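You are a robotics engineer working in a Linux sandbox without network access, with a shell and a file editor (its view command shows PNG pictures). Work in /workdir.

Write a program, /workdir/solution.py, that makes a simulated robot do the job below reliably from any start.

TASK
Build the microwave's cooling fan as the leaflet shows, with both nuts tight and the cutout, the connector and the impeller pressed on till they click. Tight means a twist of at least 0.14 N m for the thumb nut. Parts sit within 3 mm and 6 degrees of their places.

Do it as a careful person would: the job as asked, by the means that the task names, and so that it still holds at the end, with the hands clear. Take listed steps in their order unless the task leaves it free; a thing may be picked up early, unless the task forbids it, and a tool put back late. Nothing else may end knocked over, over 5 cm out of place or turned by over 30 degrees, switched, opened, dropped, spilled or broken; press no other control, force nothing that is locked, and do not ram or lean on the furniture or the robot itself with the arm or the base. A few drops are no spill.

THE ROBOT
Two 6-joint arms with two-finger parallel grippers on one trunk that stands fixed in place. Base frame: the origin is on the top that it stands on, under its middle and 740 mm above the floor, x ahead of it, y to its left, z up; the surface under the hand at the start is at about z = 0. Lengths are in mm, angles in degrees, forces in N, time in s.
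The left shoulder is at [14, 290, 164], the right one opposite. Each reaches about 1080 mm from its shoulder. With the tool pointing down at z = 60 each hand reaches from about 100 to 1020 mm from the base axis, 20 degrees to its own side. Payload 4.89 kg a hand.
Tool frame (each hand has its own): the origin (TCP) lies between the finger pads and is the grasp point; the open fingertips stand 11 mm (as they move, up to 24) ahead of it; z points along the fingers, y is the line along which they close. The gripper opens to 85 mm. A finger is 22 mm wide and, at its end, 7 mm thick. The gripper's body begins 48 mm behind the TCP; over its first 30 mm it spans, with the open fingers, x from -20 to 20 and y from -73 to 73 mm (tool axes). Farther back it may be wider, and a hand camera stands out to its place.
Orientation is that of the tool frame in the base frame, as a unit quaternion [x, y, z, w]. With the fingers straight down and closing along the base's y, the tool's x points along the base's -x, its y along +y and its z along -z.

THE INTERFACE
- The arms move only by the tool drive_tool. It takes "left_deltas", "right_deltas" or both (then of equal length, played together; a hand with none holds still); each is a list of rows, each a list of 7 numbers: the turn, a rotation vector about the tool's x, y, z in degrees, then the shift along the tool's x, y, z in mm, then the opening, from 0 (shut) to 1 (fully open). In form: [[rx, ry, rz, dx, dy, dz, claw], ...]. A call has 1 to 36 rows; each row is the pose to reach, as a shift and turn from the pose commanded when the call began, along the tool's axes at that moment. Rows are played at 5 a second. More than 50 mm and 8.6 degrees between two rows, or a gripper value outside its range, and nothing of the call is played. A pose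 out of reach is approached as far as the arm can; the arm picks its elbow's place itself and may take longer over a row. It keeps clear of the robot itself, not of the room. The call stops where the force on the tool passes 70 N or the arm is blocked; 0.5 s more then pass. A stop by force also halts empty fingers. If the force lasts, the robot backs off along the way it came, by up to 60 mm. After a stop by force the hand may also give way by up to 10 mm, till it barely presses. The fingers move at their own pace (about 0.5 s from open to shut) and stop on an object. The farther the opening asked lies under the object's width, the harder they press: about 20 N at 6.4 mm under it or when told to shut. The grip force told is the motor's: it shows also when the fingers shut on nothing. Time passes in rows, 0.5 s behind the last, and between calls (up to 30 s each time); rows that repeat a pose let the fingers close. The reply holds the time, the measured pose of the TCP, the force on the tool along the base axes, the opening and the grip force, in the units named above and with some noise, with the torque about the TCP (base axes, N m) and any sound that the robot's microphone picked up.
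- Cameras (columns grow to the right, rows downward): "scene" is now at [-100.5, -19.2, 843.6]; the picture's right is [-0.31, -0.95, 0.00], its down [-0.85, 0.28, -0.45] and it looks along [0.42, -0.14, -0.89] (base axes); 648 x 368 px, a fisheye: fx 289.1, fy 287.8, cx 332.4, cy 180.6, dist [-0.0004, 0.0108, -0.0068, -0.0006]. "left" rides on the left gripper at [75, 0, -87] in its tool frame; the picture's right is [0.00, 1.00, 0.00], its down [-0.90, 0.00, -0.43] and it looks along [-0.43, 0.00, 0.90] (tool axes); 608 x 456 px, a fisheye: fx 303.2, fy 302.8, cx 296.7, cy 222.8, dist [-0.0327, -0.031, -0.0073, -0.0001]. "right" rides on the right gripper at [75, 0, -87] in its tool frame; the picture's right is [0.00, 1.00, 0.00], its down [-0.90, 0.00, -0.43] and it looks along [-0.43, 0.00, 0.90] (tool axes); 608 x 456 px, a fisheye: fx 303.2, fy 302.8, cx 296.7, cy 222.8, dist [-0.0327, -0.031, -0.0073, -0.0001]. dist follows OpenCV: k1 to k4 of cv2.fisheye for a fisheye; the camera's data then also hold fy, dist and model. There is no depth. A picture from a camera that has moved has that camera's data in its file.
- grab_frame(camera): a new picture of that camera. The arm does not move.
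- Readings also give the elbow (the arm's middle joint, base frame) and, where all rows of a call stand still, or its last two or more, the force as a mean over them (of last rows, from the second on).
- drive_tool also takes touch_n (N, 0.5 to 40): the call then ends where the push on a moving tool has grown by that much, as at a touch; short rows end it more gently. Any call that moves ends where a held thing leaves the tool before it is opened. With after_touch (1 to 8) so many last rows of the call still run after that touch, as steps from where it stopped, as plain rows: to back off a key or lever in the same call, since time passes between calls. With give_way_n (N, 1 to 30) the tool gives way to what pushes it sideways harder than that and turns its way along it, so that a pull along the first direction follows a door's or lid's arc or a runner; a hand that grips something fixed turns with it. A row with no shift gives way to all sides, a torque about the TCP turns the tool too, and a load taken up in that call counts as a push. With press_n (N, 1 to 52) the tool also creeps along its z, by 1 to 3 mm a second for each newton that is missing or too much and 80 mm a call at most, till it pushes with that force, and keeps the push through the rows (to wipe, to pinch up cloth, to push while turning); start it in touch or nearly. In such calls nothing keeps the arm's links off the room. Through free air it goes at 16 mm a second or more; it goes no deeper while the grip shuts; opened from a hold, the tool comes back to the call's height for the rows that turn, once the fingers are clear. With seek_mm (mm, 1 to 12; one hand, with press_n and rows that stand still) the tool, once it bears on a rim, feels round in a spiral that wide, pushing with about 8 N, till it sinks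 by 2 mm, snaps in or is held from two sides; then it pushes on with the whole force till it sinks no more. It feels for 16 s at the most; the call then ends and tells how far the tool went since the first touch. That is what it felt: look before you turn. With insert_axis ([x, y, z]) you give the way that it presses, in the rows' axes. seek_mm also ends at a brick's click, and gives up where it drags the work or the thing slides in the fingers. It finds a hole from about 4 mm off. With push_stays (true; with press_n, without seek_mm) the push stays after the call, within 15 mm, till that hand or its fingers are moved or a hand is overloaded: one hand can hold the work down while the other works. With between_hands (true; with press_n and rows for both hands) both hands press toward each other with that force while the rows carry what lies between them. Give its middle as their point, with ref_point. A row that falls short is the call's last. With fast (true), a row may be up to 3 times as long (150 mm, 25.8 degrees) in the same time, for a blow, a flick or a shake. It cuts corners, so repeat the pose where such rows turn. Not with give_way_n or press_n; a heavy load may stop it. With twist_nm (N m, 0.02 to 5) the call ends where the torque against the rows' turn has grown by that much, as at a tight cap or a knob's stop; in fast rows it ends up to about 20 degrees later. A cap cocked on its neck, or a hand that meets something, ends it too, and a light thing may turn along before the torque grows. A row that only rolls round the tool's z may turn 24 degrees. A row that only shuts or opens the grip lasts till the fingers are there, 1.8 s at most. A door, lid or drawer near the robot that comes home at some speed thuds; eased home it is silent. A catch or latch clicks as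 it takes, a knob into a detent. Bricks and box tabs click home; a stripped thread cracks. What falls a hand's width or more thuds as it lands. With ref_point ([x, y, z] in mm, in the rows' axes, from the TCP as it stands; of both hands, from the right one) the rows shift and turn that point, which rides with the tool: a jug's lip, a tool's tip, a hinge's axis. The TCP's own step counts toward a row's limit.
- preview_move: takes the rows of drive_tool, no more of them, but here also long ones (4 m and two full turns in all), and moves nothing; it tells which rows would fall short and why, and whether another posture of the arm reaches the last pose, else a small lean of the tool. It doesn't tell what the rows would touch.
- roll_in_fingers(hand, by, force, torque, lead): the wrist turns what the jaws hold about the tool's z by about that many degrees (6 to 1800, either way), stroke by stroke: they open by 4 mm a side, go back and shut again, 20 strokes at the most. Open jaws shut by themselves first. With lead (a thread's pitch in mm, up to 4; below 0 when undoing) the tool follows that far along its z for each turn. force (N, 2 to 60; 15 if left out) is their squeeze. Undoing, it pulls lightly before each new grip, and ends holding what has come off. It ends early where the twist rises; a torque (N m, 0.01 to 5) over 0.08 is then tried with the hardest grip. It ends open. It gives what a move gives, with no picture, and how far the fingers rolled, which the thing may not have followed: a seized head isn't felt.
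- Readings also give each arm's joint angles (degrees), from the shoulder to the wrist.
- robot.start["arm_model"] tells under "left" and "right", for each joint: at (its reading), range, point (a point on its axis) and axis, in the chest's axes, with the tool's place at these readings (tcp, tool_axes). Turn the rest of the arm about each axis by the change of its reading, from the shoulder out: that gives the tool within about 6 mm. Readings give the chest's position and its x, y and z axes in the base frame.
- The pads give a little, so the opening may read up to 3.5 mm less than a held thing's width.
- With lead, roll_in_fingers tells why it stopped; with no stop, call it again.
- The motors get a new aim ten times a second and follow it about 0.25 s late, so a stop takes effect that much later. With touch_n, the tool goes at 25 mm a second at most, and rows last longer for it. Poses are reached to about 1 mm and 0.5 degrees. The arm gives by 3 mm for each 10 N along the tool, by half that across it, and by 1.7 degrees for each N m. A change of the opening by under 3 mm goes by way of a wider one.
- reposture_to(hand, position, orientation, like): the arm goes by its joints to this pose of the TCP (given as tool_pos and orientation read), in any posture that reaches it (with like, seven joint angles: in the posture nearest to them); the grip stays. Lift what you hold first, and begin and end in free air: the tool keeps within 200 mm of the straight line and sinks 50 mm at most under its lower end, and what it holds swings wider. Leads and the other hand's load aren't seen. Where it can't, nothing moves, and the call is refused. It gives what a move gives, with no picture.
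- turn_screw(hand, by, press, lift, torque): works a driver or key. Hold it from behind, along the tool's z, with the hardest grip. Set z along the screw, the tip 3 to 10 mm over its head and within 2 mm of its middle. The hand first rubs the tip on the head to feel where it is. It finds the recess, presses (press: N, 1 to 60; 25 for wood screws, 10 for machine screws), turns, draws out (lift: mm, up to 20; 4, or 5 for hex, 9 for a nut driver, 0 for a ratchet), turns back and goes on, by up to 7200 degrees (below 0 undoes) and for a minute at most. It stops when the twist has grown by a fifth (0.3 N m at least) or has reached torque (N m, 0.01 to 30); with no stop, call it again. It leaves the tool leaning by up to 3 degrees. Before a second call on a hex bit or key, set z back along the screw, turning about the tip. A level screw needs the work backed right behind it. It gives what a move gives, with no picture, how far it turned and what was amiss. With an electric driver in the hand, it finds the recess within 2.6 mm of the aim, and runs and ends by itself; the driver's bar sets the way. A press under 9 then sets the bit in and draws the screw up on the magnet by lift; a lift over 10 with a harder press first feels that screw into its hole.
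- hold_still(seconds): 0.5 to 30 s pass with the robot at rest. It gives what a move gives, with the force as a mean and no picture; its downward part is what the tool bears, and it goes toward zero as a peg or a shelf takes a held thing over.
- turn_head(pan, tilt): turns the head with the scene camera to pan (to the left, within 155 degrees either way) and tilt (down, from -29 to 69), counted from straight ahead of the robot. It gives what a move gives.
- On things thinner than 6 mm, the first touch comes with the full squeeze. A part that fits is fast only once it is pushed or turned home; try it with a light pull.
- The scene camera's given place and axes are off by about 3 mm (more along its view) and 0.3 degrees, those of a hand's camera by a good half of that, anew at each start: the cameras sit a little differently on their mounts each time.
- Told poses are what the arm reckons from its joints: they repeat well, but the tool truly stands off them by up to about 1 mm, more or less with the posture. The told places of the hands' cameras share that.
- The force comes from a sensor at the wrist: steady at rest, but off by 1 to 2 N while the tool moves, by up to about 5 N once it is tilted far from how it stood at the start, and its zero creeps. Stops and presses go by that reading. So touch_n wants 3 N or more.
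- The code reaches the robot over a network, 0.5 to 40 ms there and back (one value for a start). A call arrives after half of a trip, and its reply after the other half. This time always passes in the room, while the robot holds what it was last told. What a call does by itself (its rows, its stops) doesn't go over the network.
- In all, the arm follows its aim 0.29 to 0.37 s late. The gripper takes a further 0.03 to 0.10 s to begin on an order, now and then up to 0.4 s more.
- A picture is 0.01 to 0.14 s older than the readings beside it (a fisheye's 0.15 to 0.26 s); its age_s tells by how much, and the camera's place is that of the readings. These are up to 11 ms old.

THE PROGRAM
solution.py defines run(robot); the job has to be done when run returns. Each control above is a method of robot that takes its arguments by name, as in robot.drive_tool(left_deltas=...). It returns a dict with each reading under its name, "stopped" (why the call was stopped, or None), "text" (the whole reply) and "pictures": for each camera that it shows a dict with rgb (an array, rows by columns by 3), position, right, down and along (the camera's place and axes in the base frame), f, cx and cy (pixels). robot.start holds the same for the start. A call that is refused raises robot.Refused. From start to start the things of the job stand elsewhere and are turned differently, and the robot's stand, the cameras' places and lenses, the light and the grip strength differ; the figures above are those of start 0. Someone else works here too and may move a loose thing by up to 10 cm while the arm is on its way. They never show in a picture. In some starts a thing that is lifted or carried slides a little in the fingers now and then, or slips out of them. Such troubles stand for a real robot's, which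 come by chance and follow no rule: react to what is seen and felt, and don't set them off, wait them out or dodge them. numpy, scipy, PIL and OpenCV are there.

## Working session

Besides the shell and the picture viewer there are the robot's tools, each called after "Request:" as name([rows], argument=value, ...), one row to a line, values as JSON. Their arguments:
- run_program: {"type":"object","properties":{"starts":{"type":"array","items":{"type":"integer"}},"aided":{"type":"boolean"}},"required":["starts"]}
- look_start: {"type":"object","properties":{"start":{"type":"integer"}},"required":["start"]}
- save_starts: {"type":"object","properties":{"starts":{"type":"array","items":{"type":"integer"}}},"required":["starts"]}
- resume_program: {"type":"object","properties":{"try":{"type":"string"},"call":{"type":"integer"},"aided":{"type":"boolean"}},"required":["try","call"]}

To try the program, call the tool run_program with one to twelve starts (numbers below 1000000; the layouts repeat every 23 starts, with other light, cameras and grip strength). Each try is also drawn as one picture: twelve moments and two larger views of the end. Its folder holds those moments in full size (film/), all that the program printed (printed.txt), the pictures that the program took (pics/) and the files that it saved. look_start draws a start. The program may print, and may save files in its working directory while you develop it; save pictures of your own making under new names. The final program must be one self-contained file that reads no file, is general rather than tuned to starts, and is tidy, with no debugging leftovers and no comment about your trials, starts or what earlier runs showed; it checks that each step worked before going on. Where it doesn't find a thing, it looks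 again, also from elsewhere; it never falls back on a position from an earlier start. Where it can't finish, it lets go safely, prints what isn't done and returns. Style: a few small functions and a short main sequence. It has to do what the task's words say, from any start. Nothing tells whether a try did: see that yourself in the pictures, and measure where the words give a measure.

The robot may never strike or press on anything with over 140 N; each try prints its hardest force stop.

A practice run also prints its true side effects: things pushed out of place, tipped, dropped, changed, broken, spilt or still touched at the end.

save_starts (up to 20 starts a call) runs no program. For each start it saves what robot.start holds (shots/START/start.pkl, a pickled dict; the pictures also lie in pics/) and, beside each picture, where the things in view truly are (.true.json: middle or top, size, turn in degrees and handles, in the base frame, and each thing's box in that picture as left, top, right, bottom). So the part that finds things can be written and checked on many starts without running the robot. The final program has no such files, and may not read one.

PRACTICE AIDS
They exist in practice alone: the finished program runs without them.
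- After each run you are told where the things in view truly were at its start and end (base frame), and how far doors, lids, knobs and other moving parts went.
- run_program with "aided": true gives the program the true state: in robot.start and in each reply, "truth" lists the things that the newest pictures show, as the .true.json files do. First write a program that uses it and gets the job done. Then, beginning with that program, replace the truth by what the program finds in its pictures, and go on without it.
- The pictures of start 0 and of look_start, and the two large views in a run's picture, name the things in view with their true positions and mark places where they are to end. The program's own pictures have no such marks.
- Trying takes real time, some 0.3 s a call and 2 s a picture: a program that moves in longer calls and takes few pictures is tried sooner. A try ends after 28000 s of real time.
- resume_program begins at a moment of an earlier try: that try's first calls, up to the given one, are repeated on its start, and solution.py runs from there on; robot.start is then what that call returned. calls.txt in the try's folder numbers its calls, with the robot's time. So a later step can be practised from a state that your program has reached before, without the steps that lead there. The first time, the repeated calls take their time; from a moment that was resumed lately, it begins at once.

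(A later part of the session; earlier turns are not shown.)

```bash
cd /workdir; cat src/f_plan.py src/g_bench.py
```

```text
# ---------------------------------------------------------------- choosing a grasp

Plan = collections.namedtuple("Plan", "cost hand part hold width opening pick seat")


def grasp(grip, lean):
    """The tool's pose in the part's frame. A leaning finger takes the part with its lower corner."""
    aside = 7 * np.clip(lean / 30, -1, 1)
    lift = (11 - abs(aside)) * abs(np.sin(np.radians(lean)))
    return (shifted(pose(grip.point, grip.yaw), z=lift) @ pose(turn=(0, lean, 0)) @ pose((-aside, 0, 0))
            @ DOWN @ pose((0, 0, -fingertip(grip.width))))


def strain(hand, tool):
    """What it costs the arm to stand at this pose; infinite if it cannot."""
    _, reach, _, roll, *lean = hand.stance(tool)
    gap = hand.gap(tool)
    if tool[2, 2] > -0.45 or norm(tool[:2, 3] - hand.foot * (1, -1)) < 320 or gap < 106 or not 200 < reach < 800 or abs(roll) > 160:
        return np.inf
    return abs(roll) / 100 + norm(lean) / 5 + max(reach - 450, 0) / 50 + max(250 - reach, 0) / 10 + max(130 - gap, 0) / 2


def rated(hand, places, hold, opening, relief):
    """Those of a part's poses at which the hand can hold it so, the best first: cost, the wrist's turn, pose."""
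    places = [(cost, hand.stance(T @ hold), T) for T in places if (cost := strain(hand, T @ hold)) < np.inf]
    rooms = relief.room([T @ hold for *_, T in places], opening) if places else []
    good = [(cost + 16 / room, stance[0] + stance[3], T) for room, (cost, stance, T) in zip(rooms, places)
            if room and hand.shoulder_clears(stance[0], relief) and relief.depth(hand.forearm(T @ hold), 14) < -8]
    return sorted(good, key=lambda entry: entry[0])


def plans(hand, part, seats, relief, exact):
    """Ways for the hand to take the part and to set it on one of the seats, as far as the relief leaves room."""
    found, kind = [], part.kind
    places = [part.T @ spin for spin in kind.spins]
    if not kind.period and tilt_of(part.T) < 1:
        places = [pose(part.T[:3, 3], bearing(part.T[:2, 3] - hand.foot)) @ spin for spin in kind.spins]
    for grip, lean in [(grip, lean) for grip in kind.grips for lean in grip.leans]:
        if exact and (grip.rough or abs(lean) > kind.lean):
            continue
        hold, turned = grasp(grip, lean), [T @ pose(yaw=grip.turn) for T in places]
        openings = [min((grip.span or grip.width) + spare, 85) for spare in (13, 6)]
        picks = [(price + extra + 15 * part.failures(T @ hold), roll, T @ hold, opening)
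                 for opening, extra in zip(openings, (0, 6)) for price, roll, T in rated(hand, turned, hold, opening, relief)]
        puts = rated(hand, [seat @ spin for seat in seats for spin in kind.spins], hold, grip.width + 7, relief) if picks else []
        for price, roll, pick, opening in picks if puts else []:
            more, seat = min(((more + abs(end - roll) / 90, T) for more, end, T in puts), key=lambda pair: pair[0])
            found.append(Plan(grip.cost + price + more, hand, part, hold, grip.width, opening, pick, seat))
    return found


def alike(a, b):
    turn = inv(a.pick) @ b.pick
    return a.hand is b.hand and a.part is b.part and turn[2, 2] > 0.985 and turn[0, 0] > 0.7


def lookouts(plan, relief):
    """Two poses on the way to a part from which the hand's camera sees it."""
    roll = plan.hand.stance(plan.pick)[3]
    return [plan.hand.above(plan.pick @ pose((0, 0, -back), turn), relief) for back, turn in ((60, np.copysign(60, roll)), (25, 0))]


def feasible(plan, relief):
    """Whether the arm can follow the plan, with some reach to spare."""
    hand, (far, near) = plan.hand, lookouts(plan, relief)
    inward = (*hand.foot, 0) - plan.pick[:3, 3] * (1, 1, 0)
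    spare = shifted(plan.pick, *(4 * inward / norm(inward) - (0, 0, 2)))
    there, back = hand.route(hand.tool, far, relief), hand.route(plan.pick, plan.seat @ plan.hold, relief)
    return hand.can_reach(thinned(there, 16) + [near, plan.pick, spare] + thinned(back, 16))


# ---------------------------------------------------------------- what is known of the table

# Places from which the left hand surveys the table (x, y, z, yaw); the right hand's are their mirror images.
SURVEYS = [[(390, 690, 280, 150), (330, 590, 280, 100), (420, 400, 260, 0), (420, 110, 260, 0), (220, 110, 260, 10), (270, 240, 260, 100)],
           [(385, 690, 300, 120), (330, 600, 300, 20), (400, 300, 260, 90), (400, 40, 260, 90), (210, 70, 260, 90), (290, 280, 260, -20)]]


class Bench:
    """The hands, the base and the leaflet, the loose and the built parts, and whatever else lies about."""

    def __init__(self, robot):
        self.hands = [Hand(robot, "left"), Hand(robot, "right")]
        self.surveys = itertools.cycle(SURVEYS)
        self.base = self.leaflet = self.covered = None
        self.loose, self.built, self.fixed, self.clutter, self.decoys = [], [], [], [], []
        self.upset = set()  # the kinds of which a part may have fallen over

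    def relief(self, without=None, clutter=True, axis=None):
        """What the hand has to keep clear of, but for one part, and for a stud or shaft that runs along the axis."""
        parts = [part.cloud for part in self.loose + self.built if part is not without]
        points = np.vstack([np.zeros((1, 3)), *self.fixed, *parts, *self.clutter * clutter])
        return Relief(points if axis is None else points[norm(points[:, :2] - axis[:2, 3], axis=1) > 4])

    def park(self, hand):
        if norm(hand.tool[:3, 3] - hand.home[:3, 3]) > 20:
            hand.travel(hand.home, self.relief())

    def use(self, hand):
        """Gets the other arm out of this hand's way."""
        self.park(self.hands[hand is self.hands[0]])
        return hand

    def views_from(self, hand, poses):
        self.use(hand).aim, relief = 85, self.relief()
        return [hand.look_from(T, relief) for T in poses]

    def survey(self):
        """Each hand's views of its half of the table, from other places than the last time."""
        places = next(self.surveys)
        return [self.views_from(hand, [pose((x, y * hand.side, z), yaw * hand.side) @ DOWN for x, y, z, yaw in places])
                for hand in self.hands]

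    def round_base(self, hand):
        """Views of the base from four sides."""
        x, y, _ = self.base[:3, 3]
        heading = hand.stance(pose((x, y, 0)) @ DOWN)[0]
        return self.views_from(hand, [pose((x, y, z), heading + roll) @ DOWN
                                      for roll, z in ((135, 165), (45, 185), (-45, 165), (-135, 185))])

    def calibrate(self, hand):
        """Learns where this hand finds the base, and how its camera sits."""
        hand.base, correction, share = fit_mount(self.base, self.round_base(hand))
        hand.mount = hand.mount @ correction
        return share > 0.55

    def get_ready(self):
        """Finds the base, the leaflet and the parts."""
        for _ in range(3):
            rounds = self.survey()
            (self.base, share), self.leaflet = find_fixture(sum(rounds, [])), find_leaflet(sum(rounds, []))
            self.fixed = [apply(self.base, FIXTURE.cloud), apply(self.leaflet, LEAFLET.cloud)]
            if share > 0.3 and all(self.calibrate(hand) for hand in self.hands[::-1]):
                self.base = self.hands[0].base
                self.fixed[0] = apply(self.base, FIXTURE.cloud)
                return self.take_stock(rounds)
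        raise Trouble("the base was not found")

    def chart(self, views, window=TABLE):
        """A map of these views, without the things that are known to stand there."""
        chart = Map(views, window, self.decoys)
        behind, aside, _ = np.moveaxis(apply(inv(self.leaflet), chart.grid), -1, 0)
        chart.allowed = ((behind < 0) | (abs(aside) > 225)) & (abs(chart.grid - (310, self.base[1, 3], 0)) < (310, 630, 1)).all(-1)
        for cloud in [self.fixed[1]] + [post.cloud for post in POSTS] + [part.cloud for part in self.built + self.loose]:
            chart.hide(cloud)
        return chart

    def parts(self, kind):
        return [part for part in self.loose if part.kind.upright is kind]

    def missing(self):
        known = collections.Counter(part.kind.upright for part in self.loose + self.built)
        return {kind: kind.count - known[kind] for kind in KINDS}

    def take_stock(self, rounds):
        """Finds all loose parts anew in the views of a survey."""
        for hand, views in zip(self.hands, rounds):
            for view in views:
                view.camera = view.told @ hand.mount
        self.loose = []
        chart = self.chart(sum(rounds, []))
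        self.covered = chart.patches(THING, 0)
        self.loose = identify(chart, self.missing(), self.fixed[0], self.upset)
        self.clutter = [chart.patches(THING, 5), chart.patches(WOOD, 11)]

    def search_near(self, point):
        """Looks round this point for the parts that are missing."""
        hand = self.hands[int(point[1] < 0)]
        heading, reach, *_ = hand.stance(pose(point) @ DOWN)
        poses = [hand.tool_at([heading, np.clip(reach, 260, 420), 480, roll, 0, 0, 0]) for roll in (70, 0, -70)]
        chart = self.chart(self.views_from(hand, poses), np.repeat(point[:2], 2) + (-230, 230, -230, 230))
        self.loose += identify(chart, self.missing(), self.fixed[0], self.upset)

    def search_base(self, kind):
        """Looks for a part that has dropped on the base."""
        middle = self.base[:2, 3]
        chart = self.chart(self.round_base(self.hands[int(middle[1] < 0)]), np.repeat(middle, 2) + (-110, 110, -110, 110))
        chart.allowed = (abs(apply(inv(self.base), chart.grid) - (-6, 0, 0)) < (80, 84, 1)).all(-1)
        chart.hide(apply(self.base, np.vstack([BASE.points, FITTINGS])))
        solid = KDTree(np.vstack([apply(self.base, FITTINGS)] + [part.cloud for part in self.built + self.loose]))
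        found = [part for part in candidates(kind, chart, 1, self.upset, on_base=True)
                 if part.score > 1 and part.middle[2] > LEVELS[-1] and solid.query(part.cloud)[0].mean() > 6]
        self.loose += distinct(found)[:1]
        if self.missing()[kind] < 0:
            self.loose.remove(min(self.parts(kind), key=lambda part: part.score))

    def find_again(self, part):
        """Looks for a part that may have fallen; tells whether one more of its kind has been found."""
        kind, known = part.kind.upright, list(self.loose)
        wanted = self.missing()[kind]
        self.upset.add(kind)
        if wanted:
            self.search_near(part.middle)
            unsure = all(other.doubtful for other in self.parts(kind) if other not in known)
            if unsure and norm(part.middle - self.base[:3, 3]) < 260:
                self.search_base(kind)
        return self.missing()[kind] < wanted

    def free_seats(self, part):
        """Sets of poses in which the part could be put on bare mat, well within reach and not far from where it is:
        upright, or if it has fallen and cannot be righted at once, turned so that it can be from there."""
        spots = np.mgrid[220:461:20, -360:361:20, :1].reshape(3, -1).T
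        taken = np.vstack([self.covered, *self.fixed] + [other.cloud for other in self.loose])
        gaps = KDTree(taken[:, :2]).query(spots[:, :2])[0] - part.kind.shape.size / 2
        reaches = norm(abs(spots[:, :2]) - self.hands[0].foot, axis=1)
        costs = 10 * (55 - gaps).clip(0) + 5 * (310 - reaches).clip(0) + norm(spots - part.middle, axis=1)
        spot, kind = spots[costs.argmin()], part.kind
        if kind is kind.upright and tilt_of(part.T) < 45:
            return [[pose(spot, yaw) @ kind.put for yaw in range(0, kind.period or 1, 30)]]
        facing = pose(spot, bearing(spot[:2] - self.hands[int(spot[1] < 0)].foot))
        yaws = range(0, kind.period or 1, 30) if kind is kind.upright else range(0, 360, 30)
        return [[pose(spot, yaw) @ kind.put for yaw in yaws], [facing @ kind.rests[-1]]]
```

```bash
cd /workdir; cat src/h_work.py; cat dev.py dev2.py; cat tr.sh lg.sh mk.sh
```

```text
# ---------------------------------------------------------------- taking a part


def choose(bench, parts, seats, exact):
    """The best plan for taking one of the parts to one of the seats that an arm can follow, if there is any."""
    relief, refused = bench.relief(), []
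    for clutter in (True, False):
        options = [plan for part in parts for room in [bench.relief(part, clutter, seats[0])]
                   for hand in bench.hands for plan in plans(hand, part, seats, room, exact)]
        for plan in sorted(options, key=lambda plan: plan.cost):
            if len(refused) < 20 and not any(alike(plan, other) for other in refused):
                bench.use(plan.hand).aim = plan.opening
                if feasible(plan, relief):
                    return plan
                refused.append(plan)
    return None


def inspect(bench, plan):
    """Looks at the part twice on the way to it and corrects its pose; returns how that has changed."""
    hand, part, relief = plan.hand, plan.part, bench.relief()
    views = [hand.look_from(T, relief) for T in lookouts(plan, relief)]
    seen = recognise(part.kind, part.T, views, bench.upset)
    far, near = (share_met(seen.kind.shape, seen.T, view) for view in views)
    if near < 0.25 or part.doubtful and max(far, near) < 0.48 and part.T[2, 3] < LEVELS[-1]:
        bench.loose.remove(part)
        if part.doubtful:
            bench.decoys.append(part.middle)
        raise Moved(part, "is not where it was")
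    if seen.kind is not part.kind:
        part.kind, part.T = seen.kind, seen.T
        raise Trouble(f"a {part.kind.name} lies otherwise than it seemed")
    T = min((seen.T @ spin for spin in part.kind.spins), key=lambda new: norm(turn_of(inv(new) @ part.T)))
    change, part.T = T @ inv(part.T), T
    return change


def grab(bench, plan, pick):
    """Goes down over the part, shuts the fingers on it and lifts it a little."""
    hand, part, near = plan.hand, plan.part, pick @ pose((0, 0, -25))
    hand.move(shifted(near, *(max(hand.tool[2, 3] - near[2, 3], 0) * hand.up(near))))
    hand.drive(through([hand.tool, near, pick], 5), touch_n=6)
    if norm(hand.tool[:3, 3] - pick[:3, 3]) < 2.5:
        hand.grip(0)
        if -min(2.3, plan.width / 2) < hand.opening - plan.width < 2.3:
            off = pose((inv(hand.tool) @ pick)[:3, 3] * (1, 0, 1))
            hand.load, hand.origin = Part(part.kind, off @ inv(plan.hold), width=plan.width), pick
            bench.loose.remove(part)
            hand.move(shifted(hand.tool, *(15 * hand.up(hand.tool))), step=8)
            return hand.check_load()
        hand.grip(plan.opening)
    hand.move(near, step=8)
    part.failed.append(pick)
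    raise Trouble(f"the fingers did not get hold of a {part.kind.name}")


def take(bench, parts, seats, exact):
    """Picks up one of the parts so that it can go on one of the seats; returns the plan, or None if there is none."""
    for _ in range(3):
        plan = choose(bench, parts, seats, exact)
        if plan is None:
            return None
        pick = inspect(bench, plan) @ plan.pick
        if norm(turn_of(inv(plan.pick) @ pick)) < 12 and bench.relief(plan.part, False).room([pick], plan.opening)[0]:
            grab(bench, plan, pick)
            return plan
    raise Trouble(f"no sure grasp was found for a {parts[0].kind.name}")


# ---------------------------------------------------------------- moving a part aside

def lower(hand, seat, below=3):
    """Lets the load down till it touches; returns how high it then stands over its seat."""
    if hand.move(shifted(seat, z=-below) @ inv(hand.load.T), step=4, touch_n=5):
        hand.press(4)
    hand.check_load()
    return height(hand, seat)


def height(hand, seat):
    return (inv(seat) @ hand.tool @ hand.load.T)[2, 3]


def set_down(bench, hand, seats=()):
    """Sets the load down on one of the seats, on a free spot, or else where it came from, as is best for a part on a lead.
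    A part that had fallen, or that its lead may tip, is then looked at anew."""
    load, relief = hand.load, bench.relief()
    groups = seats, [hand.origin @ load.T] * (load.kind is connector), *bench.free_seats(Part(load.kind, hand.tool @ load.T))
    places = ([seat @ spin for seat in group for spin in load.kind.spins] for group in groups)
    options = (seat for group in places for *_, seat in rated(hand, group, inv(load.T), load.width + 7, relief)[:6])
    seat = next((T for T in options if hand.can_reach(hand.route(hand.tool, T @ inv(load.T), relief))), hand.origin @ load.T)
    hand.carry(shifted(seat, z=15) @ inv(load.T), relief)
    lower(hand, seat, 10)
    hand.let_go(load.width)
    if load.kind is load.kind.upright and load.kind is not connector:
        bench.loose.append(Part(load.kind, seat, moved=True))
    else:
        bench.find_again(Part(load.kind, seat))


def move_aside(bench, part):
    """Moves the part to a free spot; tells whether that could be done."""
    for seats in bench.free_seats(part):
        plan = take(bench, [part], seats, exact=False)
        if plan:
            set_down(bench, plan.hand, [plan.seat])
            return True
    return False


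def gap_between(part, cloud):
    return KDTree(cloud[:, :2]).query(part.cloud[:, :2])[0].min()


def make_way(bench, part):
    """Frees a part that cannot go straight to its seat: moves it aside, or else a neighbour."""
    near = [other for other in bench.loose if not other.moved and gap_between(other, part.cloud) < 50]
    near.sort(key=lambda other: (other.kind is connector and other is not part, norm(other.middle - part.middle)))
    if not any(move_aside(bench, other) for other in near):
        bench.loose.remove(part)
        raise Lost(part, "cannot be reached")


def clear_base(bench):
    """Moves aside whatever lies where the fan is to stand."""
    for part in [part for part in bench.loose if gap_between(part, apply(bench.base, STATOR.cloud)) < 16]:
        make_way(bench, part)


def search(bench, kind, round_):
    """Looks over the whole table for a missing part; if it stays missing, also under the large ones."""
    bench.take_stock(bench.survey())
    if not bench.parts(kind):
        bench.upset.add(kind)
        bench.search_base(kind)
    lids = bench.parts(stator) + bench.parts(impeller)
    if lids and not bench.parts(kind):
        lid = lids[round_ % len(lids)]
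        place = lid.middle
        if move_aside(bench, lid):
            bench.search_near(place)


# ---------------------------------------------------------------- fitting a part

NUT_OPEN, NUT_SHUT = 27, 16.5  # the fingers' openings between the strokes and during them
PITCH = 0.8


def fit_load(hand, view, slide, turn=None):
    """Fits the load to the view as if it had slid down by so much, and perhaps turned between the fingertips;
    returns how likely that is, the share of edges met, and the pose."""
    shape, spin = hand.load.kind.shape, bool(hand.load.kind.period)
    pivot = inv(hand.load.T) @ pose((0, 0, fingertip(hand.opening) - 4))
    start = shifted(hand.tool @ hand.load.T @ pivot @ pose(turn=turn) @ inv(pivot), z=-slide)
    if turn:
        T, share = fit(shape, start, [view], (1.5, 1, 1.5, 3, 4, 4 * spin), (9, 6, 4, 3, 2, 1.5, 1.5), pivot=pivot)
        return share - 0.1 - 0.002 * norm(turn), share, T
    T, share = fit(shape, start, [view], (1.5, 1, 0.1, 0.5, 1, 2 * spin), pivot=pivot)
    sideways = (inv(start @ pivot) @ T @ pivot)[0, 3]
    return share - 0.04 * sideways ** 2 - 0.12 * bool(slide), share, T


def sight(bench, hand):
    """Measures the load and the base in one picture."""
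    view, load, before = hand.look(), hand.load, hand.tool @ hand.load.T
    slides = range(0, 11 if hand.opening > 0.6 * load.width else 37, 2)
    fits = [fit_load(hand, view, slide) for slide in slides]
    if load.kind.shape.size > 60 and max(fits, key=lambda entry: entry[0])[1] < 0.52:
        turns = [(0, tilt, 0) for tilt in range(-48, 49, 12)] + [(8, 0, 0), (-8, 0, 0)]
        fits += [fit_load(hand, view, slide, turn) for slide in (0, 5) for turn in turns]
    _, share, T = max(fits, key=lambda entry: entry[0])
    if share > 0.3:
        load.T = inv(hand.tool) @ T
        if tilt_of(inv(before) @ T) > 12:
            raise Trouble(f"the {load.kind.name} has turned in the fingers")
    covers = [(part.kind.shape, part.T) for part in bench.built + [Part(load.kind, T)] if part.kind.large]
    return fit(BASE, hand.base, [view], (1, 1, 0, 0, 0, 0.3), (3, 2, 1.5), covers)[0]


def insert(bench, hand, step, seat):
    """Carries the load over its seat (given in the base's frame) and lets it down, feeling for the way in."""
    hand.carry(shifted(hand.base @ seat, z=step.entry + 12) @ inv(hand.load.T), bench.relief())
    for _ in range(3):
        goal = sight(bench, hand) @ seat
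        above = min(height(hand, goal) - 6, step.entry + 4)
        for _ in range(2):
            hand.move(shifted(goal, z=above) @ inv(hand.load.T), touch_n=8)
        lower(hand, goal)
        for options in ({}, {"seek_mm": 4}):
            if height(hand, goal) > 2.5 and not hand.clicked:
                hand.press(7, **options)
                hand.check_load()
        if height(hand, goal) < 2.5 or hand.clicked:
            return
        hand.move(shifted(hand.tool, z=12), step=5)
    raise Trouble(f"{step.name} does not go on")


def click(hand):
    """Presses the load on till it clicks."""
    for force in (15, 22, 26):
        if not hand.clicked:
            hand.press(force)
    if not hand.clicked:
        raise Trouble(f"the {hand.load.kind.name} has not clicked")


def roll_to(hand, roll, opening, **options):
    """Rolls the tool about its own axis to this roll of the wrist; tells whether it got there."""
    turn = hand.stance(hand.tool)[3] - roll
    count = int(abs(turn) / 23.5) + 1
    return hand.drive([hand.tool] + [hand.tool @ pose(yaw=turn * k / count) for k in range(count + 1)], opening, **options)


def twist(hand, torque, by):
    """Tightens the nut between the fingers, which begin and end clear of the shaft; tells whether the torque was reached."""
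    roll = wrap(yaw_of(hand.base) + 125 - hand.stance(hand.tool)[0] - 40, 180) + 40
    roll_to(hand, roll, NUT_OPEN)
    reply = hand.note(hand.robot.roll_in_fingers(hand=hand.name, by=by, force=30, torque=torque))
    return "torque" in str(reply["stopped"])


def tighten(hand):
    """Runs the nut down its stud, stroke by stroke, and tightens it."""
    axis, turned = hand.tool @ hand.load.T, 0
    heading, level = hand.stance(hand.tool)[0], hand.tool[2, 3]
    for _ in range(16):
        start = hand.stance(hand.tool)[3]
        free = roll_to(hand, -150, NUT_SHUT, twist_nm=0.07)
        hand.check_load()
        turned += start - hand.stance(hand.tool)[3]
        if not free and turned > 1400 and (twist(hand, 0.17, 70) or twist(hand, 0.17, 70)):
            twist(hand, 0.22, 40)
            return
        roll_to(hand, 150, NUT_OPEN)
        hand.move(pose((*axis[:2, 3], level - min(PITCH * turned / 360, 5)), heading + 150) @ DOWN)
    loose = Part(nut, axis)
    hand.let_go(hand.load.width)
    raise Lost(loose, "does not get tight")


def confirm(bench, hand, part, least=0.46):
    """Tells whether a picture shows the part on its seat; if not, the hand looks from two more sides."""
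    covers = [(other.kind.shape, other.T) for other in bench.built if other is not part]
    for roll in (None, 50, -50):
        if roll:
            hand.aim = 85
            T = pose(part.middle + (0, 0, 40), hand.stance(hand.tool)[0] + roll) @ DOWN
            hand.travel(hand.above(T, bench.relief()), bench.relief())
        if fit(part.kind.shape, part.T, [hand.look()], (1.5, 1.5, 0, 0, 0, 1), (4, 3, 2, 1.5), covers)[1] > least:
            return True
    return False


# ---------------------------------------------------------------- the leaflet's steps

# Each step: its name, the part, its seat in the base's frame, the height over the seat at which the part
# meets its guide, and what makes it fast.
Step = collections.namedtuple("Step", "name kind seat entry fasten", defaults=[None])
STEPS = [Step("the lower bridge", bridge, (0, 0, 20), 63),
         Step("the lower bush", bush, (0, 0, 23), 5),
         Step("the lower left spacer", spacer, (0, 30, 28), 55),
         Step("the lower right spacer", spacer, (0, -30, 28), 55),
         Step("the stator", stator, (0, 0, 40), 43),
         Step("the rotor", rotor, (0, 0, 22), 18),
         Step("the upper left spacer", spacer, (0, 30, 56), 27),
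         Step("the upper right spacer", spacer, (0, -30, 56), 27),
         Step("the upper bridge", bridge, (0, 0, 68), 30),
         Step("the upper bush", bush, (0, 0, 71), 27),
         Step("the left thumb nut", nut, (0, 30, 81), 2, tighten),
         Step("the right thumb nut", nut, (0, -30, 81), 2, tighten),
         Step("the connector", connector, (41, -11.5, 64), 4, click),
         Step("the cutout", cutout, (41, 11.5, 64), 4, click),
         Step("the impeller", impeller, (0, 0, 86), 12, click),
         Step("the shroud", shroud, (0, 0, 20), 100)]


def attempt(bench, step, round_):
    """One go at a step, or at what has to be done first; tells whether the step is now done."""
    clear_base(bench)
    parts = bench.parts(step.kind)
    if not parts:
        return search(bench, step.kind, round_)
    plan = take(bench, parts, [bench.base @ pose(step.seat)], exact=True)
    if plan is None:
        return make_way(bench, parts[round_ % len(parts)])
    hand, seat = plan.hand, inv(bench.base) @ plan.seat
    hand.clicked = False
    insert(bench, hand, step, seat)
    if step.fasten:
        step.fasten(hand)
    hand.let_go(plan.width)
    part = Part(step.kind, shifted(hand.base @ seat, z=-5 * (step.fasten is tighten)))
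    bench.built.append(part)
    if not (hand.clicked or confirm(bench, hand, part)):
        bench.built.remove(part)
        if bench.find_again(part):
            raise Trouble(f"{step.name} has come off")
        bench.built.append(part)
    return True


def landed(bench, step, part):
    """Looks whether a dropped part has come down on its seat; tells whether the step is thereby done."""
    seats = [bench.base @ pose(step.seat) @ spin for spin in step.kind.spins]
    seated = Part(step.kind, min(seats, key=lambda seat: norm(turn_of(inv(seat) @ part.T))))
    if part.kind is not step.kind or norm((seated.T - part.T)[:2, 3]) > 25:
        return False
    hand = min(bench.hands, key=lambda hand: norm(hand.tool[:2, 3] - seated.T[:2, 3]))
    if step.fasten:
        seated.T = shifted(seated.T, z=step.entry / 2)
    found = confirm(bench, hand, seated, least=0.55 if step.kind is bush else 0.46)
    (bench.loose if step.fasten else bench.built).extend([seated] * found)
    return found and not step.fasten


def recover(bench, step, trouble, count):
    """Frees the hands and looks for a part that went astray; tells whether the step is thereby done."""
    print(f"{trouble}; trying again")
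    for hand in bench.hands:
        if hand.load:
            set_down(bench, hand)
    if count > 2 or not isinstance(trouble, Moved):
        bench.upset.add(step.kind)
    if count % 4 == 0:
        bench.take_stock(bench.survey())
    if isinstance(trouble, Moved):
        bench.search_near(trouble.part.middle)
    elif isinstance(trouble, Lost) and not bench.find_again(trouble.part):
        return landed(bench, step, trouble.part)
    return False


def assemble(bench, step):
    trouble, count = None, 0
    for round_ in range(14):
        try:
            if trouble and recover(bench, step, trouble, count):
                return
            trouble = None
            if attempt(bench, step, round_):
                return
        except Trouble as new:
            trouble, count = new, count + 1
    raise trouble or Trouble(f"no {step.kind.name} could be taken")


def withdraw(bench):
    """Sets down what is still held and takes the hands clear."""
    for hand in bench.hands:
        with contextlib.suppress(Trouble, hand.robot.Refused):
            if hand.load:
                set_down(bench, hand)
        with contextlib.suppress(Trouble, hand.robot.Refused):
            bench.park(hand)


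def run(robot):
    bench, steps = Bench(robot), list(STEPS)
    try:
        bench.get_ready()
        while steps:
            assemble(bench, steps[0])
            print(f"{steps.pop(0).name} is on")
    except (Trouble, robot.Refused) as trouble:
        print(f"Stopped: {trouble}. Not done: {', '.join(step.name for step in steps)}.")
    withdraw(bench)
import pickle, os, time
np.set_printoptions(precision=2,suppress=True,linewidth=170)
def extra(rep): return ' / '.join(l for l in rep['text'].split('\n') if not l.startswith(('time','left_','right_','chest','head','left joints','right joints')))
def ps(T): return f"{T[:3,3]} yaw {yaw_of(T):.1f} lean {turn_of(pose(yaw=-yaw_of(T))@T@(DOWN if T[2,2]<0 else np.eye(4)))[:2]}"
_k=[0]
def show(tag,shape,T,views,S=300,covers=()):
    ims=[]
    for v in views:
        eye=apply(inv(T),v.camera[:3,3]); P,_=shape.edges(eye); uv=v.pixels(apply(T,P[~shape.hides(P,eye)]))
        lo=uv.min(0); hi=uv.max(0); sz=(hi-lo).max()*1.2+24; lo=(lo+hi)/2-sz/2; k=S/sz
        M=np.array([[k,0,-lo[0]*k],[0,k,-lo[1]*k]])
        im=cv2.warpAffine(v.image.clip(0,255).astype(np.uint8),M,(S,S),flags=cv2.INTER_CUBIC)
        for p,ok in zip(uv,v.sees(uv)): cv2.circle(im,tuple(((p-lo)*k*8).astype(int).tolist()),5,(0,255,255) if ok else (255,0,255),-1,shift=3)
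        im=im[::-1,::-1].copy(); cv2.putText(im,tag,(3,14),0,.45,(255,255,0)); ims.append(im)
    os.makedirs('fits',exist_ok=True); _k[0]+=1
    cv2.imwrite(f'fits/{_k[0]:03d}_{tag.split()[0]}.png',np.hstack(ims)[:,:,::-1])
BYNAME={k.name:k for k in KINDS}
def from_truth(t):
    k=BYNAME[t['name']]; c=np.array(t['centre']); yaw=t['yaw']+90
    T=pose(c,yaw)
    if k is stator: T=T@pose(turn=(0,-t['tilt'],0))
    mid=(k.shape.points.min(0)+k.shape.points.max(0))/2
    if k is connector: mid[0]=0
    return Part(k,T@pose(-mid))
def middle_of(p):
    mid=(p.kind.shape.points.min(0)+p.kind.shape.points.max(0))/2
    if p.kind is connector: mid[0]=0
    return apply(p.T,mid)
# ---- development wrapper
import traceback, re
_log=open('log.txt','w',buffering=1); _R=[None]
def L(*a): print(f'{_R[0].n:4d} {_R[0].t:5.0f}',*a,file=_log)
class TooLong(BaseException): pass
LIMIT=1500
class Spy2:
    def __init__(s,r,n=0): s.r=r; s.start=r.start; s.Refused=r.Refused; s.n=n; s.t=r.start['time']; s.truth=r.start.get('truth',[]); s.last={}; s.seen=[]; s.pv=collections.Counter()
    def __getattr__(s,k):
        def f(**kw):
            if s.t>LIMIT: raise TooLong()
            rep=getattr(s.r,k)(**kw); s.n+=1; s.t=rep.get('time',s.t); s.last=rep
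            if 'truth' in rep and k=='grab_frame': s.truth=rep['truth']; s.seen=s.seen[-9:]+[s.truth]
            e=extra(rep) if k not in('grab_frame','preview_move') else ''
            if k=='preview_move' and 'every row' not in rep['text']:
                m=re.search(r'(left|right) hand would.*?\(row (\d+): ([^;(]*)',rep['text']); s.pv[m.group(1)[0]+':'+m.group(3)[-12:] if m else rep['text'][:80]]+=1
            elif s.pv: L('   PV',dict(s.pv)); s.pv.clear()
            for a,b in (("; the commanded pose now lies on the row's line, as far along as the tool got",''),('the force on the tool changed by as much as was asked','touch'),('; the commanded pose is now the measured one',''),('it sank and bears again, or is held from two sides','sank'),('tool went since the first touch','went')): e=e.replace(a,b)
            e=re.sub(r'stops so far: \d+, the hardest at \d+ N( / )?','',e)
            if e and not (e.endswith('touch') and '/' not in e and kw.get('touch_n')==5): L('   >',e[:300])
            return rep
        return f
def kn(k): return k.name.split()[-1]+('' if k is k.upright else '#%d'%k.upright.falls.index(k) if k in k.upright.falls else '#x')
def tru(part):
    c=[t for t in _R[0].truth if t['name']==part.kind.name]
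    if not c: return ''
    m=middle_of(part); t=min(c,key=lambda t:norm(np.array(t['centre'])-m))
    return f"true-est {(t['centre']-m).round(1)} tilt {t['tilt']}"+(f" dyaw {wrap(t['yaw']+90-yaw_of(part.T),part.kind.period):.0f}" if part.kind.period else '')
def p3(T): return f"{T[:3,3].round(1)} y{yaw_of(T):.0f} t{tilt_of(T@DOWN if T[2,2]<-.3 else T):.1f}"
def wrapf(name,after=None,before=None,owner=None):
    f=getattr(owner,name) if owner else globals()[name]
    def g(*a,**k):
        t0=time.process_time(); b=before(*a,**k) if before else None
        r=f(*a,**k)
        if after: after(r,b,time.process_time()-t0,*a,**k)
        return r
    setattr(owner,name,g) if owner else globals().__setitem__(name,g)
_views=[]
wrapf('look',lambda r,b,dt,h:(_views.append(r),_views.__delitem__(slice(0,-4))),owner=Hand)
_vi=View.__init__
def _vi2(s,picture,mount=np.eye(4),tool=None,opening=0): _vi(s,picture,mount,tool,opening); s.src=(picture,mount,tool,opening)
View.__init__=_vi2
def keep(tag,*o): os.makedirs('kept',exist_ok=True); pickle.dump(o,open(f'kept/{_R[0].n:04d}_{tag}.pkl','wb'))
def pp(parts): return [(p.kind.name,p.T) for p in parts]
wrapf('calibrate',lambda r,b,dt,s,h:(L('cal',h.name,r,'%.2f'%np.mean([share_met(BASE,h.base,v) for v in _views[-4:]]),p3(h.base),h.mount[:3,3].round(1),turn_of(h.mount).round(2)),keep('cal',[v.src for v in _views[-4:]],s.base)),owner=Bench)
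wrapf('survey',lambda r,b,dt,s:keep('survey',[[v.src for v in vs] for vs in r],_R[0].seen),owner=Bench)
def _stock(r,b,dt,s,rounds):
    L('stock %.0fs'%dt,' '.join(f'{p.kind.name.split()[-1]}({p.middle[0]:.0f},{p.middle[1]:.0f},{p.T[2,3]:.0f},t{tilt_of(p.T):.0f}|{p.score:.2f})' for p in s.loose),'MISSING',[k.name for k,n in s.missing().items() if n])
    keep('stock',[[v.src for v in vs] for vs in rounds],[h.mount for h in s.hands],s.base,s.leaflet,pp(s.built))
wrapf('take_stock',_stock,owner=Bench)
def _near(r,b,dt,s,point):
    L('near',np.round(point),[(kn(p.kind),p3(p.T),round(float(p.score),2),tru(p)) for p in s.loose[b:]],'TRUTH',[(t['centre'],t.get('tilt')) for t in _R[0].truth if t['name'] in BYNAME and s.missing()[BYNAME[t['name']]]and norm(np.array(t['centre'])-point)<260])
    keep('near',[v.src for v in _views[-3:]],point,s.base,s.leaflet,pp(s.built),pp(s.loose[:b]),_R[0].truth)
wrapf('search_near',_near,lambda s,p:len(s.loose),owner=Bench)
def _sb(r,b,dt,s,kind):
    L('onbase %.0fs'%dt,kind.name,[(kn(p.kind),p3(p.T),round(float(p.score),2),tru(p)) for p in s.loose[b:]],'TRUTH',[(t['centre'],t.get('tilt')) for t in _R[0].truth if t['name']==kind.name])
    keep('onbase',[v.src for v in _views[-4:]],kind.name,s.base,s.leaflet,pp(s.built),pp(s.loose[:b]),_R[0].truth)
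wrapf('search_base',_sb,lambda s,k:len(s.loose),owner=Bench)
wrapf('choose',lambda r,b,dt,*a:L('plan %.0fs'%dt,*(['none'] if r is None else [kn(r.part.kind),'%.1f'%r.cost,r.hand.name,'w',r.width,r.opening,p3(r.pick),'|',p3(r.seat@r.hold)])))
_insp=inspect
def inspect(bench,plan):
    T0=plan.part.T
    try: return _insp(bench,plan)
    finally:
        p=plan.part; L('seen',kn(p.kind),p3(p.T),'d',(p.T-T0)[:3,3].round(1),'sh %.2f %.2f'%tuple(share_met(p.kind.shape,p.T,v) for v in _views[-2:]),tru(p))
        show('seen',p.kind.shape,p.T,_views[-2:],200); keep('seen',[v.src for v in _views[-2:]],p.kind.name,T0,_R[0].truth)
wrapf('grip',lambda r,b,dt,h,o:L('shut',h.opening,p3(h.tool)) if o==0 else None,owner=Hand)
wrapf('grab',lambda r,b,dt,bench,plan,pick:None)
def _sight(r,b,dt,bench,h):
    p=Part(h.load.kind,h.tool@h.load.T); L('sight','d',(h.load.T-b)[:3,3].round(1),turn_of(h.load.T@inv(b)).round(1),'sh %.2f'%share_met(p.kind.shape,p.T,_views[-1]),'base',(r-h.base)[:2,3].round(1),tru(p))
    show('held',p.kind.shape,p.T,_views[-1:],200); keep('held',_views[-1].src,p.kind.name,b,h.base,pp(bench.built),_R[0].truth)
wrapf('sight',_sight,lambda bench,h:h.load.T)
wrapf('lower',lambda r,b,dt,h,seat,below=3:L('lower',(inv(seat)@h.tool@h.load.T)[:3,3].round(1)))
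wrapf('press',lambda r,b,dt,h,f,**k:L('press',f,h.tool[:3,3]-b,_R[0].last[h.name+'_wrist_force'],_R[0].last.get('heard')),lambda h,f,**k:h.tool[:3,3],owner=Hand)
wrapf('set_down',lambda r,b,dt,bench,h,*a:L('setdown',kn(bench.loose[-1].kind),p3(bench.loose[-1].T)))
def _conf(r,b,dt,bench,h,p,least=0):
    T,q=fit(p.kind.shape,p.T,_views[-1:],(1.5,1.5,0,0,0,1),(4,3,2,1.5),[(o.kind.shape,o.T) for o in bench.built[:-1]])
    L('confirm',r,'%.2f'%q,(T-p.T)[:2,3].round(1),tru(p)); show('put',p.kind.shape,p.T,_views[-1:],200); keep('put',_views[-1].src,p.kind.name,p.T,h.base,pp(bench.built[:-1]),_R[0].truth)
wrapf('confirm',_conf)
wrapf('feasible',lambda r,b,dt,p,rel:print(int(r),p.hand.name[0],p.part.kind.name.split()[-1],p.pick[:3,3].round(),p.hand.stance(p.pick).round(),'' if r else re.sub(r'(\d+, )+','',extra(_R[0].last))[24:110],file=_pv))
_pv=open('pv.txt','w',buffering=1); _T0=time.time(); cv2.setNumThreads(1)
def _rec(bench,step,t,n): L('TROUBLE',t)
wrapf('recover',None,_rec)
def _asm(bench,step):
    L('=====',step.name)
    pickle.dump((STEPS.index(step),[(h.mount,h.base) for h in bench.hands],bench.base,bench.leaflet,bench.covered,bench.fixed,bench.clutter,pp(bench.loose),pp(bench.built)),open(f'st_{_R[0].n}.pkl','wb'))
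wrapf('assemble',None,_asm)
_run=run
def print(*a,**k):
    import builtins
    if 'file' in k: builtins.print(*a,**k)
    elif not str(a[0]).endswith('is on') and 'trying again' not in str(a[0]): builtins.print(*a,**k); L(*a)
def run(robot):
    global STEPS
    if robot.start['time']>.5:
        d,n=open('/workdir/resume.txt').read().split(); _R[0]=Spy2(robot,int(n))
        k,hs,*st,loose,built=pickle.load(open(f'/workdir/runs/{d}/st_{n}.pkl','rb')); ALL=STEPS
        def ready(b):
            for h,x in zip(b.hands,hs): h.mount,h.base=x
            b.base,b.leaflet,b.covered,b.fixed,b.clutter=st; b.loose,b.built=[[Part(BYNAME[n],T) for n,T in l] for l in (loose,built)]
        Bench.get_ready=ready; _a=assemble
        globals()['assemble']=lambda bench,step:_a(bench,step) if k<=STEPS.index(step)<END else None
    else:
        _R[0]=Spy2(robot); _a=assemble
        globals()['assemble']=lambda bench,step:_a(bench,step) if STEPS.index(step)<END else None
    try: _run(_R[0])
    except TooLong: print('too long')
    except Exception: L(traceback.format_exc()); raise
    L('END')
END=99
#!/bin/bash
# tr.sh run starts... : troubles only
r=$1; shift; for s in "$@"; do echo "#### $s"; grep -E "^ *[0-9]+ +[0-9]+ (TROUBLE|INJECT|near|onbase|seat|Stopped|stock.*MISSING \['|Traceback)" runs/${r}_start$s/log.txt | sed -E 's/ +/ /g; s/\[ /[/g; s/true-est/te/; s/bearing |nylon |bronze |thumb |motor |thermal |fan //g; s/stock .*MISSING/stock MISSING/' | cut -c1-150 | head -${N:-16}; done
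#!/bin/bash
# lg.sh run from to
awk -v a=$2 -v b=$3 '$1>=a && $1<=b' runs/$1/log.txt | sed -E 's/ +/ /g; s/\[ /[/g; s/true-est/te/; s/bearing |nylon |bronze |thumb |motor |thermal |fan //g; s/np.float32//g; s/stops so far[^/]*\/ //; s/\(the readings.*//' | grep -v "> stops so far" | cut -c1-${4:-170}
#!/bin/bash
cd /workdir; cat src/[a-y]_*.py "$@" > solution.py; python3 -m py_compile solution.py
```

```bash
cd /workdir; grep -n "=====" runs/032_start93/log.txt | head -20; ./lg.sh 032_start93 200 2000 190 | grep -A60 "upper bridge" | head -70
```

```text
4:  64   114 ===== the lower bridge
11:  87   178 ===== the lower bush
18: 111   215 ===== the lower left spacer
25: 135   254 ===== the lower right spacer
32: 158   286 ===== the stator
42: 183   344 ===== the rotor
49: 207   384 ===== the upper left spacer
56: 229   412 ===== the upper right spacer
63: 253   449 ===== the upper bridge
 253 449 ===== the upper bridge
 253 449 plan 0s none
 255 449 PV {"l:robot's body": 1}
 255 449 plan 0s bridge 38.3 left w 25 85 [123.1 292.8 27.9] y137 t30.0 | [454.6 357.6 27.9] y24 t30.0
 262 461 seen bridge [118.9 296.8 -0. ] y112 t0.0 d [0. -0.1 -0. ] sh 0.60 0.56 te [0.1 1.2 0. ] tilt 0 dyaw 1
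 265 468 shut 0.0 [124.7 292.1 33. ] y137 t29.6
 267 471 TROUBLE the fingers did not get hold of a bridge
 267 471 plan 0s none
 269 471 PV {"l:robot's body": 1}
 269 471 plan 0s bridge 39.0 left w 25 85 [118.7 290.9 27.9] y-92 t30.0 | [460.6 354.2 27.9] y-84 t30.0
 275 482 seen bridge [118.1 307.6 0. ] y114 t0.0 d [-0.8 10.8 0. ] sh 0.70 0.74 te [-0.1 1.4 -0. ] tilt 0 dyaw 0
 278 489 shut 0.0 [118.6 300.1 33. ] y-90 t29.9
 280 493 TROUBLE the fingers did not get hold of a bridge
 280 493 plan 0s none
 281 493 plan 0s bridge 41.5 left w 25 85 [126.8 299.6 26.4] y-42 t45.0 | [458.8 348.2 26.4] y-96 t45.0
 287 502 seen bridge [118.5 315. 0. ] y108 t0.0 d [0.4 7.4 0. ] sh 0.63 0.62 te [-0.5 2. -0. ] tilt 0 dyaw -0
 290 510 shut 14.8 [126.8 306.7 26.1] y-48 t45.0
 292 513 TROUBLE the fingers did not get hold of a bridge
 292 513 plan 0s none
 293 513 plan 0s bridge 45.1 left w 25 57 [129.1 309.6 26.4] y-27 t45.0 | [463.1 371.5 26.4] y75 t45.0
 300 522 seen bridge [118.5 315. 0. ] y108 t0.0 d [0. 0. 0.] sh 0.08 0.11 te [-26.5 15. -0. ] tilt 0 dyaw -46
 300 522 TROUBLE a bridge is not where it was
 339 584 stock 45s impeller(227,-437,9,t0|1.57) shroud(254,-603,-1,t0|1.43) bridge(94,329,-0,t0|1.31) nut(156,-262,-0,t0|1.60) bush(210,287,-0,t0|1.59) nut(440,-85,-0,t0|1.57) cutout(271,-28
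 349 630 near [118. 315. 4.] [] TRUTH []
 349 630 plan 0s none
 350 630 plan 0s bridge 43.2 left w 25 57 [97. 317.7 26.4] y-73 t45.0 | [251.5 156.9 26.4] y-15 t45.0
 357 640 seen bridge [92.1 328.6 0. ] y-118 t0.0 d [-1.4 -0.5 0. ] sh 0.58 0.59 te [-0.1 1.4 -0. ] tilt 0 dyaw -0
 360 648 shut 14.5 [96.4 316.6 28.1] y-73 t45.1
 362 651 TROUBLE the fingers did not get hold of a bridge
 362 651 plan 0s none
 363 651 plan 0s none
 363 651 TROUBLE a bridge cannot be reached
 364 652 PV {"l:robot's body": 1}
 373 667 near [92. 329. 4.] [('bridge', '[90.4 340.2 -0. ] y15 t0.0', 1.21, 'te [-0.4 0.8 0. ] tilt 0 dyaw -1')] TRUTH []
 373 667 plan 0s none
 373 667 plan 0s none
 373 667 TROUBLE a bridge cannot be reached
 382 707 near [90. 340. 4.] [('bridge', '[90.5 340.3 -0. ] y-166 t0.0', 1.18, 'te [-0.5 0.7 0. ] tilt 0 dyaw -0')] TRUTH []
 382 707 plan 0s none
 382 707 plan 0s none
 382 707 TROUBLE a bridge cannot be reached
 419 788 stock 122s impeller(227,-437,10,t0|1.56) shroud(254,-602,0,t0|1.27) bush(209,287,-0,t0|1.62) nut(440,-85,0,t0|1.59) cutout(271,-284,-0,t0|1.58) nut(155,-262,-0,t0|1.55) connector(32
 429 834 near [91. 340. 4.] [('bridge', '[90.8 340.1 -0. ] y-166 t0.0', 1.2, 'te [-0.8 0.9 0. ] tilt 0 dyaw -0')] TRUTH []
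 429 834 plan 0s none
 429 834 plan 0s none
 429 834 TROUBLE a bridge cannot be reached
 438 871 near [91. 340. 4.] [('bridge', '[90.6 340.1 -0. ] y14 t0.0', 1.23, 'te [-0.6 0.9 0. ] tilt 0 dyaw -0')] TRUTH []
 438 871 plan 0s none
 438 871 plan 0s none
 438 871 TROUBLE a bridge cannot be reached
 447 908 near [91. 340. 4.] [('bridge', '[90.5 340.1 -0. ] y-166 t0.0', 1.18, 'te [-0.5 0.9 0. ] tilt 0 dyaw -0')] TRUTH []
 447 908 plan 0s none
 447 908 plan 0s none
 447 908 TROUBLE a bridge cannot be reached
 456 945 near [91. 340. 4.] [('bridge', '[90.7 340.3 -0. ] y-166 t0.0', 1.17, 'te [-0.7 0.7 0. ] tilt 0 dyaw -0')] TRUTH []
 456 945 plan 0s none
 456 945 plan 0s none
 456 945 TROUBLE a bridge cannot be reached
 493 1027 stock 76s impeller(227,-437,9,t0|1.57) shroud(254,-603,-1,t0|1.40) bush(209,287,-0,t0|1.61) nut(156,-262,-0,t0|1.57) cutout(271,-284,0,t0|1.55) nut(440,-84,-0,t0|1.54) connector(32
 503 1073 near [91. 340. 4.] [('bridge', '[90.5 340.2 -0. ] y-166 t0.0', 1.17, 'te [-0.5 0.8 0. ] tilt 0 dyaw -0')] TRUTH []
 503 1073 plan 0s none
--
 512 1111 Stopped: a bridge cannot be reached. Not done: the upper bridge, the upper bush, the left nut, the right nut, the connector, the cutout, the impeller, the shroud.
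 513 1137 END
```

```bash
cd /workdir; ./lg.sh 032_start96 0 2000 200 | grep -A70 "== the rotor" | head -80
```

```text
 227 371 ===== the rotor
 229 377 plan 1s rotor 10.0 left w 14.6 27.6 [171.2 172.1 59.8] y-36 t0.0 | [295.1 -120. 81.8] y-45 t0.0
 236 388 seen rotor [172.6 171.1 0. ] y-0 t0.0 d [1.4 -1. 0. ] sh 0.80 0.58 te [-0.6 0.9 -0. ] tilt 0
 239 394 shut 14.7 [172.5 170.8 59.8] y-36 t0.5
 241 398 > stopped in row 12 (left hand): the held thing left the tool
 242 399 TROUBLE a rotor has slipped from the fingers
 252 419 near [295. -118. 139.] [('rotor', '[278.9 10.4 12. ] y47 t87.3', 1.31, 'te [0.4 -0.4 1.2] tilt 90')] TRUTH []
 254 430 plan 0s rotor 29.8 left w 5 18 [326.5 62.2 27.5] y47 t42.3 | [292. -108.2 93. ] y-75 t45.0
 261 441 seen rotor [280.1 11.2 15. ] y47 t89.6 d [1.2 0.8 3. ] sh 0.64 0.62 te [-1.2 -0.8 -0.2] tilt 90
 263 445 > stopped in row 9 (left hand): touch
 264 446 TROUBLE the fingers did not get hold of a rotor
 265 446 plan 0s rotor 31.6 left w 5 18 [328.8 62.7 27.7] y-133 t44.6 | [283.3 -116.8 93. ] y165 t45.0
 271 456 seen rotor [280.8 11.7 16.5] y47 t91.8 d [0.6 0.6 1.5] sh 0.68 0.66 te [-1.7 -1.5 -0.3] tilt 90
 272 456 plan 0s rotor 45.6 left w 5 18 [329.5 63.8 26.5] y47 t46.8 | [292. -108.2 93. ] y-75 t45.0
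 278 466 seen rotor [280.3 11.3 15.1] y48 t90.4 d [-0.4 -0.4 -1.3] sh 0.68 0.61 te [-0.9 -1.4 0.2] tilt 90
 280 470 > stopped in row 9 (left hand): touch
 281 471 TROUBLE the fingers did not get hold of a rotor
 282 471 plan 0s rotor 60.4 left w 5 18 [328.2 63.8 26.8] y48 t45.4 | [292. -108.2 93. ] y-75 t45.0
 288 478 seen rotor [280.2 11.1 14.9] y47 t90.5 d [-0.2 -0.2 -0.2] sh 0.67 0.67 te [-1. -0.9 0.5] tilt 90
 290 482 > stopped in row 9 (left hand): touch
 291 483 TROUBLE the fingers did not get hold of a rotor
 329 539 stock 26s impeller(439,359,1,t1|1.58) shroud(441,-596,-1,t0|1.42) bridge(166,351,0,t0|1.47) rotor(305,38,15,t89|1.35) nut(58,-171,0,t0|1.57) nut(196,-286,-0,t0|1.56) spacer(334,251,0,t0|1.55)
 331 570 plan 0s rotor 50.5 left w 5 11 [324.9 64.5 28.2] y48 t45.7 | [292. -108.2 93. ] y-75 t45.0
 338 581 seen rotor [280.9 9.8 13.3] y50 t89.7 d [0.9 0. -1.5] sh 0.61 0.65 te [-0.4 -0.9 1.5] tilt 90
 339 581 plan 0s rotor 30.3 left w 5 18 [326.6 64.1 25.9] y50 t44.7 | [292. -108.2 93. ] y-75 t45.0
 346 590 seen rotor [281. 11.1 14.3] y49 t88.1 d [0.1 1.3 1. ] sh 0.69 0.71 te [-0.9 -1.7 -0.5] tilt 90
 348 594 > stopped in row 9 (left hand): touch
 349 595 TROUBLE the fingers did not get hold of a rotor
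 350 595 plan 0s rotor 31.3 left w 5 18 [327.2 64.3 28.8] y-131 t43.1 | [283.3 -116.8 93. ] y165 t45.0
 356 604 seen rotor [280.9 11.8 16. ] y47 t90.5 d [-0.1 0.7 1.8] sh 0.66 0.67 te [-1.7 -1.8 -0.7] tilt 90
 357 604 plan 0s rotor 45.4 left w 5 18 [329.1 64.1 27.7] y47 t45.5 | [292. -108.2 93. ] y-75 t45.0
 363 614 seen rotor [280.3 10.9 15. ] y47 t90.6 d [-0.6 -1. -1. ] sh 0.66 0.70 te [-1. -0.9 0.4] tilt 90
 365 618 > stopped in row 9 (left hand): touch
 366 619 TROUBLE the fingers did not get hold of a rotor
 367 619 plan 0s rotor 60.4 left w 5 18 [328.4 63.2 26.5] y47 t45.6 | [292. -108.2 93. ] y-75 t45.0
 373 627 seen rotor [280.1 11.1 15.2] y47 t91.0 d [-0.1 0.3 0.2] sh 0.72 0.62 te [-1. -1. 0.4] tilt 90
 375 630 > stopped in row 9 (left hand): touch
 376 631 TROUBLE the fingers did not get hold of a rotor
 377 631 plan 0s rotor 75.5 left w 5 18 [328.5 63.4 26.3] y47 t46.0 | [292. -108.2 93. ] y-75 t45.0
 383 639 seen rotor [280. 10.8 13.9] y47 t89.9 d [-0.1 -0.3 -1.4] sh 0.68 0.63 te [-0.9 -0.7 1. ] tilt 90
 385 643 > stopped in row 9 (left hand): touch
 386 644 TROUBLE the fingers did not get hold of a rotor
 424 700 stock 22s impeller(439,359,-0,t0|1.61) shroud(441,-596,-1,t0|1.43) bridge(166,351,0,t0|1.46) rotor(304,38,15,t89|1.33) nut(196,-286,-0,t0|1.60) nut(59,-172,-0,t0|1.59) spacer(136,231,-0,t0|1.
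 426 727 plan 0s rotor 29.6 left w 5 18 [327.7 63.4 22.7] y47 t58.7 | [292.1 -114.8 94.5] y-60 t30.0
 433 738 seen rotor [280.1 10.9 14.5] y47 t90.1 d [1.4 0.8 -0.5] sh 0.69 0.71 te [-0.9 -0.8 0.5] tilt 90
 434 738 plan 0s rotor 30.3 left w 5 18 [328.2 63.1 26.6] y47 t45.1 | [292. -108.2 93. ] y-75 t45.0
 440 746 seen rotor [280.3 11. 14.7] y48 t89.9 d [0.2 0. 0.1] sh 0.67 0.69 te [-1. -1. 0.3] tilt 90
 442 750 > stopped in row 9 (left hand): touch
 443 751 TROUBLE the fingers did not get hold of a rotor
 444 751 plan 0s rotor 45.3 left w 5 18 [328.2 63.4 27. ] y48 t44.9 | [292. -108.2 93. ] y-75 t45.0
 450 759 seen rotor [280. 11.1 15.5] y47 t91.2 d [-0.3 0.2 0.9] sh 0.65 0.68 te [-0.9 -0.9 0.3] tilt 90
 452 762 > stopped in row 9 (left hand): touch
 453 764 TROUBLE the fingers did not get hold of a rotor
 454 764 plan 0s rotor 60.5 left w 5 18 [328.6 63.2 26.3] y47 t46.2 | [292. -108.2 93. ] y-75 t45.0
 460 771 seen rotor [280.3 11.3 15.7] y47 t91.3 d [0.2 0.2 0.2] sh 0.67 0.63 te [-1. -1.3 0.2] tilt 90
 462 775 > stopped in row 10 (left hand): touch
 463 776 TROUBLE the fingers did not get hold of a rotor
 464 776 plan 0s rotor 75.5 left w 5 18 [328.5 63.7 26.3] y47 t46.3 | [292. -108.2 93. ] y-75 t45.0
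 470 784 seen rotor [280.4 11.1 14.9] y47 t89.8 d [0.1 -0.2 -0.8] sh 0.66 0.64 te [-1.2 -1. -0. ] tilt 90
 472 788 > stopped in row 10 (left hand): touch
 473 789 TROUBLE the fingers did not get hold of a rotor
 511 845 stock 92s impeller(439,359,0,t1|1.57) shroud(441,-596,-1,t1|1.40) bridge(166,351,-0,t0|1.48) rotor(305,38,15,t89|1.27) spacer(334,251,-0,t0|1.58) nut(58,-171,0,t0|1.56) spacer(136,231,0,t0|1.
 513 879 plan 0s rotor 29.6 left w 5 18 [328. 63.5 22.6] y48 t58.7 | [292.1 -114.8 94.5] y-60 t30.0
 520 890 seen rotor [281.7 11.3 14.1] y49 t87.9 d [2. 1.8 -0.8] sh 0.66 0.68 te [-1.4 -2.1 -0.5] tilt 90
 522 894 > stopped in row 10 (left hand): touch
 523 895 TROUBLE the fingers did not get hold of a rotor
 524 895 plan 0s rotor 31.3 left w 5 18 [327.6 64.8 28.9] y-131 t42.9 | [283.3 -116.8 93. ] y165 t45.0
 530 905 seen rotor [280.6 11.5 15.5] y47 t90.5 d [-1.1 0.2 1.4] sh 0.62 0.70 te [-1.4 -1.3 -0.2] tilt 90
 531 905 plan 0s rotor 45.4 left w 5 18 [328.9 63.6 27.2] y47 t45.5 | [292. -108.2 93. ] y-75 t45.0
 537 915 seen rotor [280.2 11.2 15.7] y47 t91.0 d [-0.4 -0.3 0.2] sh 0.64 0.68 te [-1. -1.2 -0. ] tilt 90
 539 919 > stopped in row 10 (left hand): touch
```

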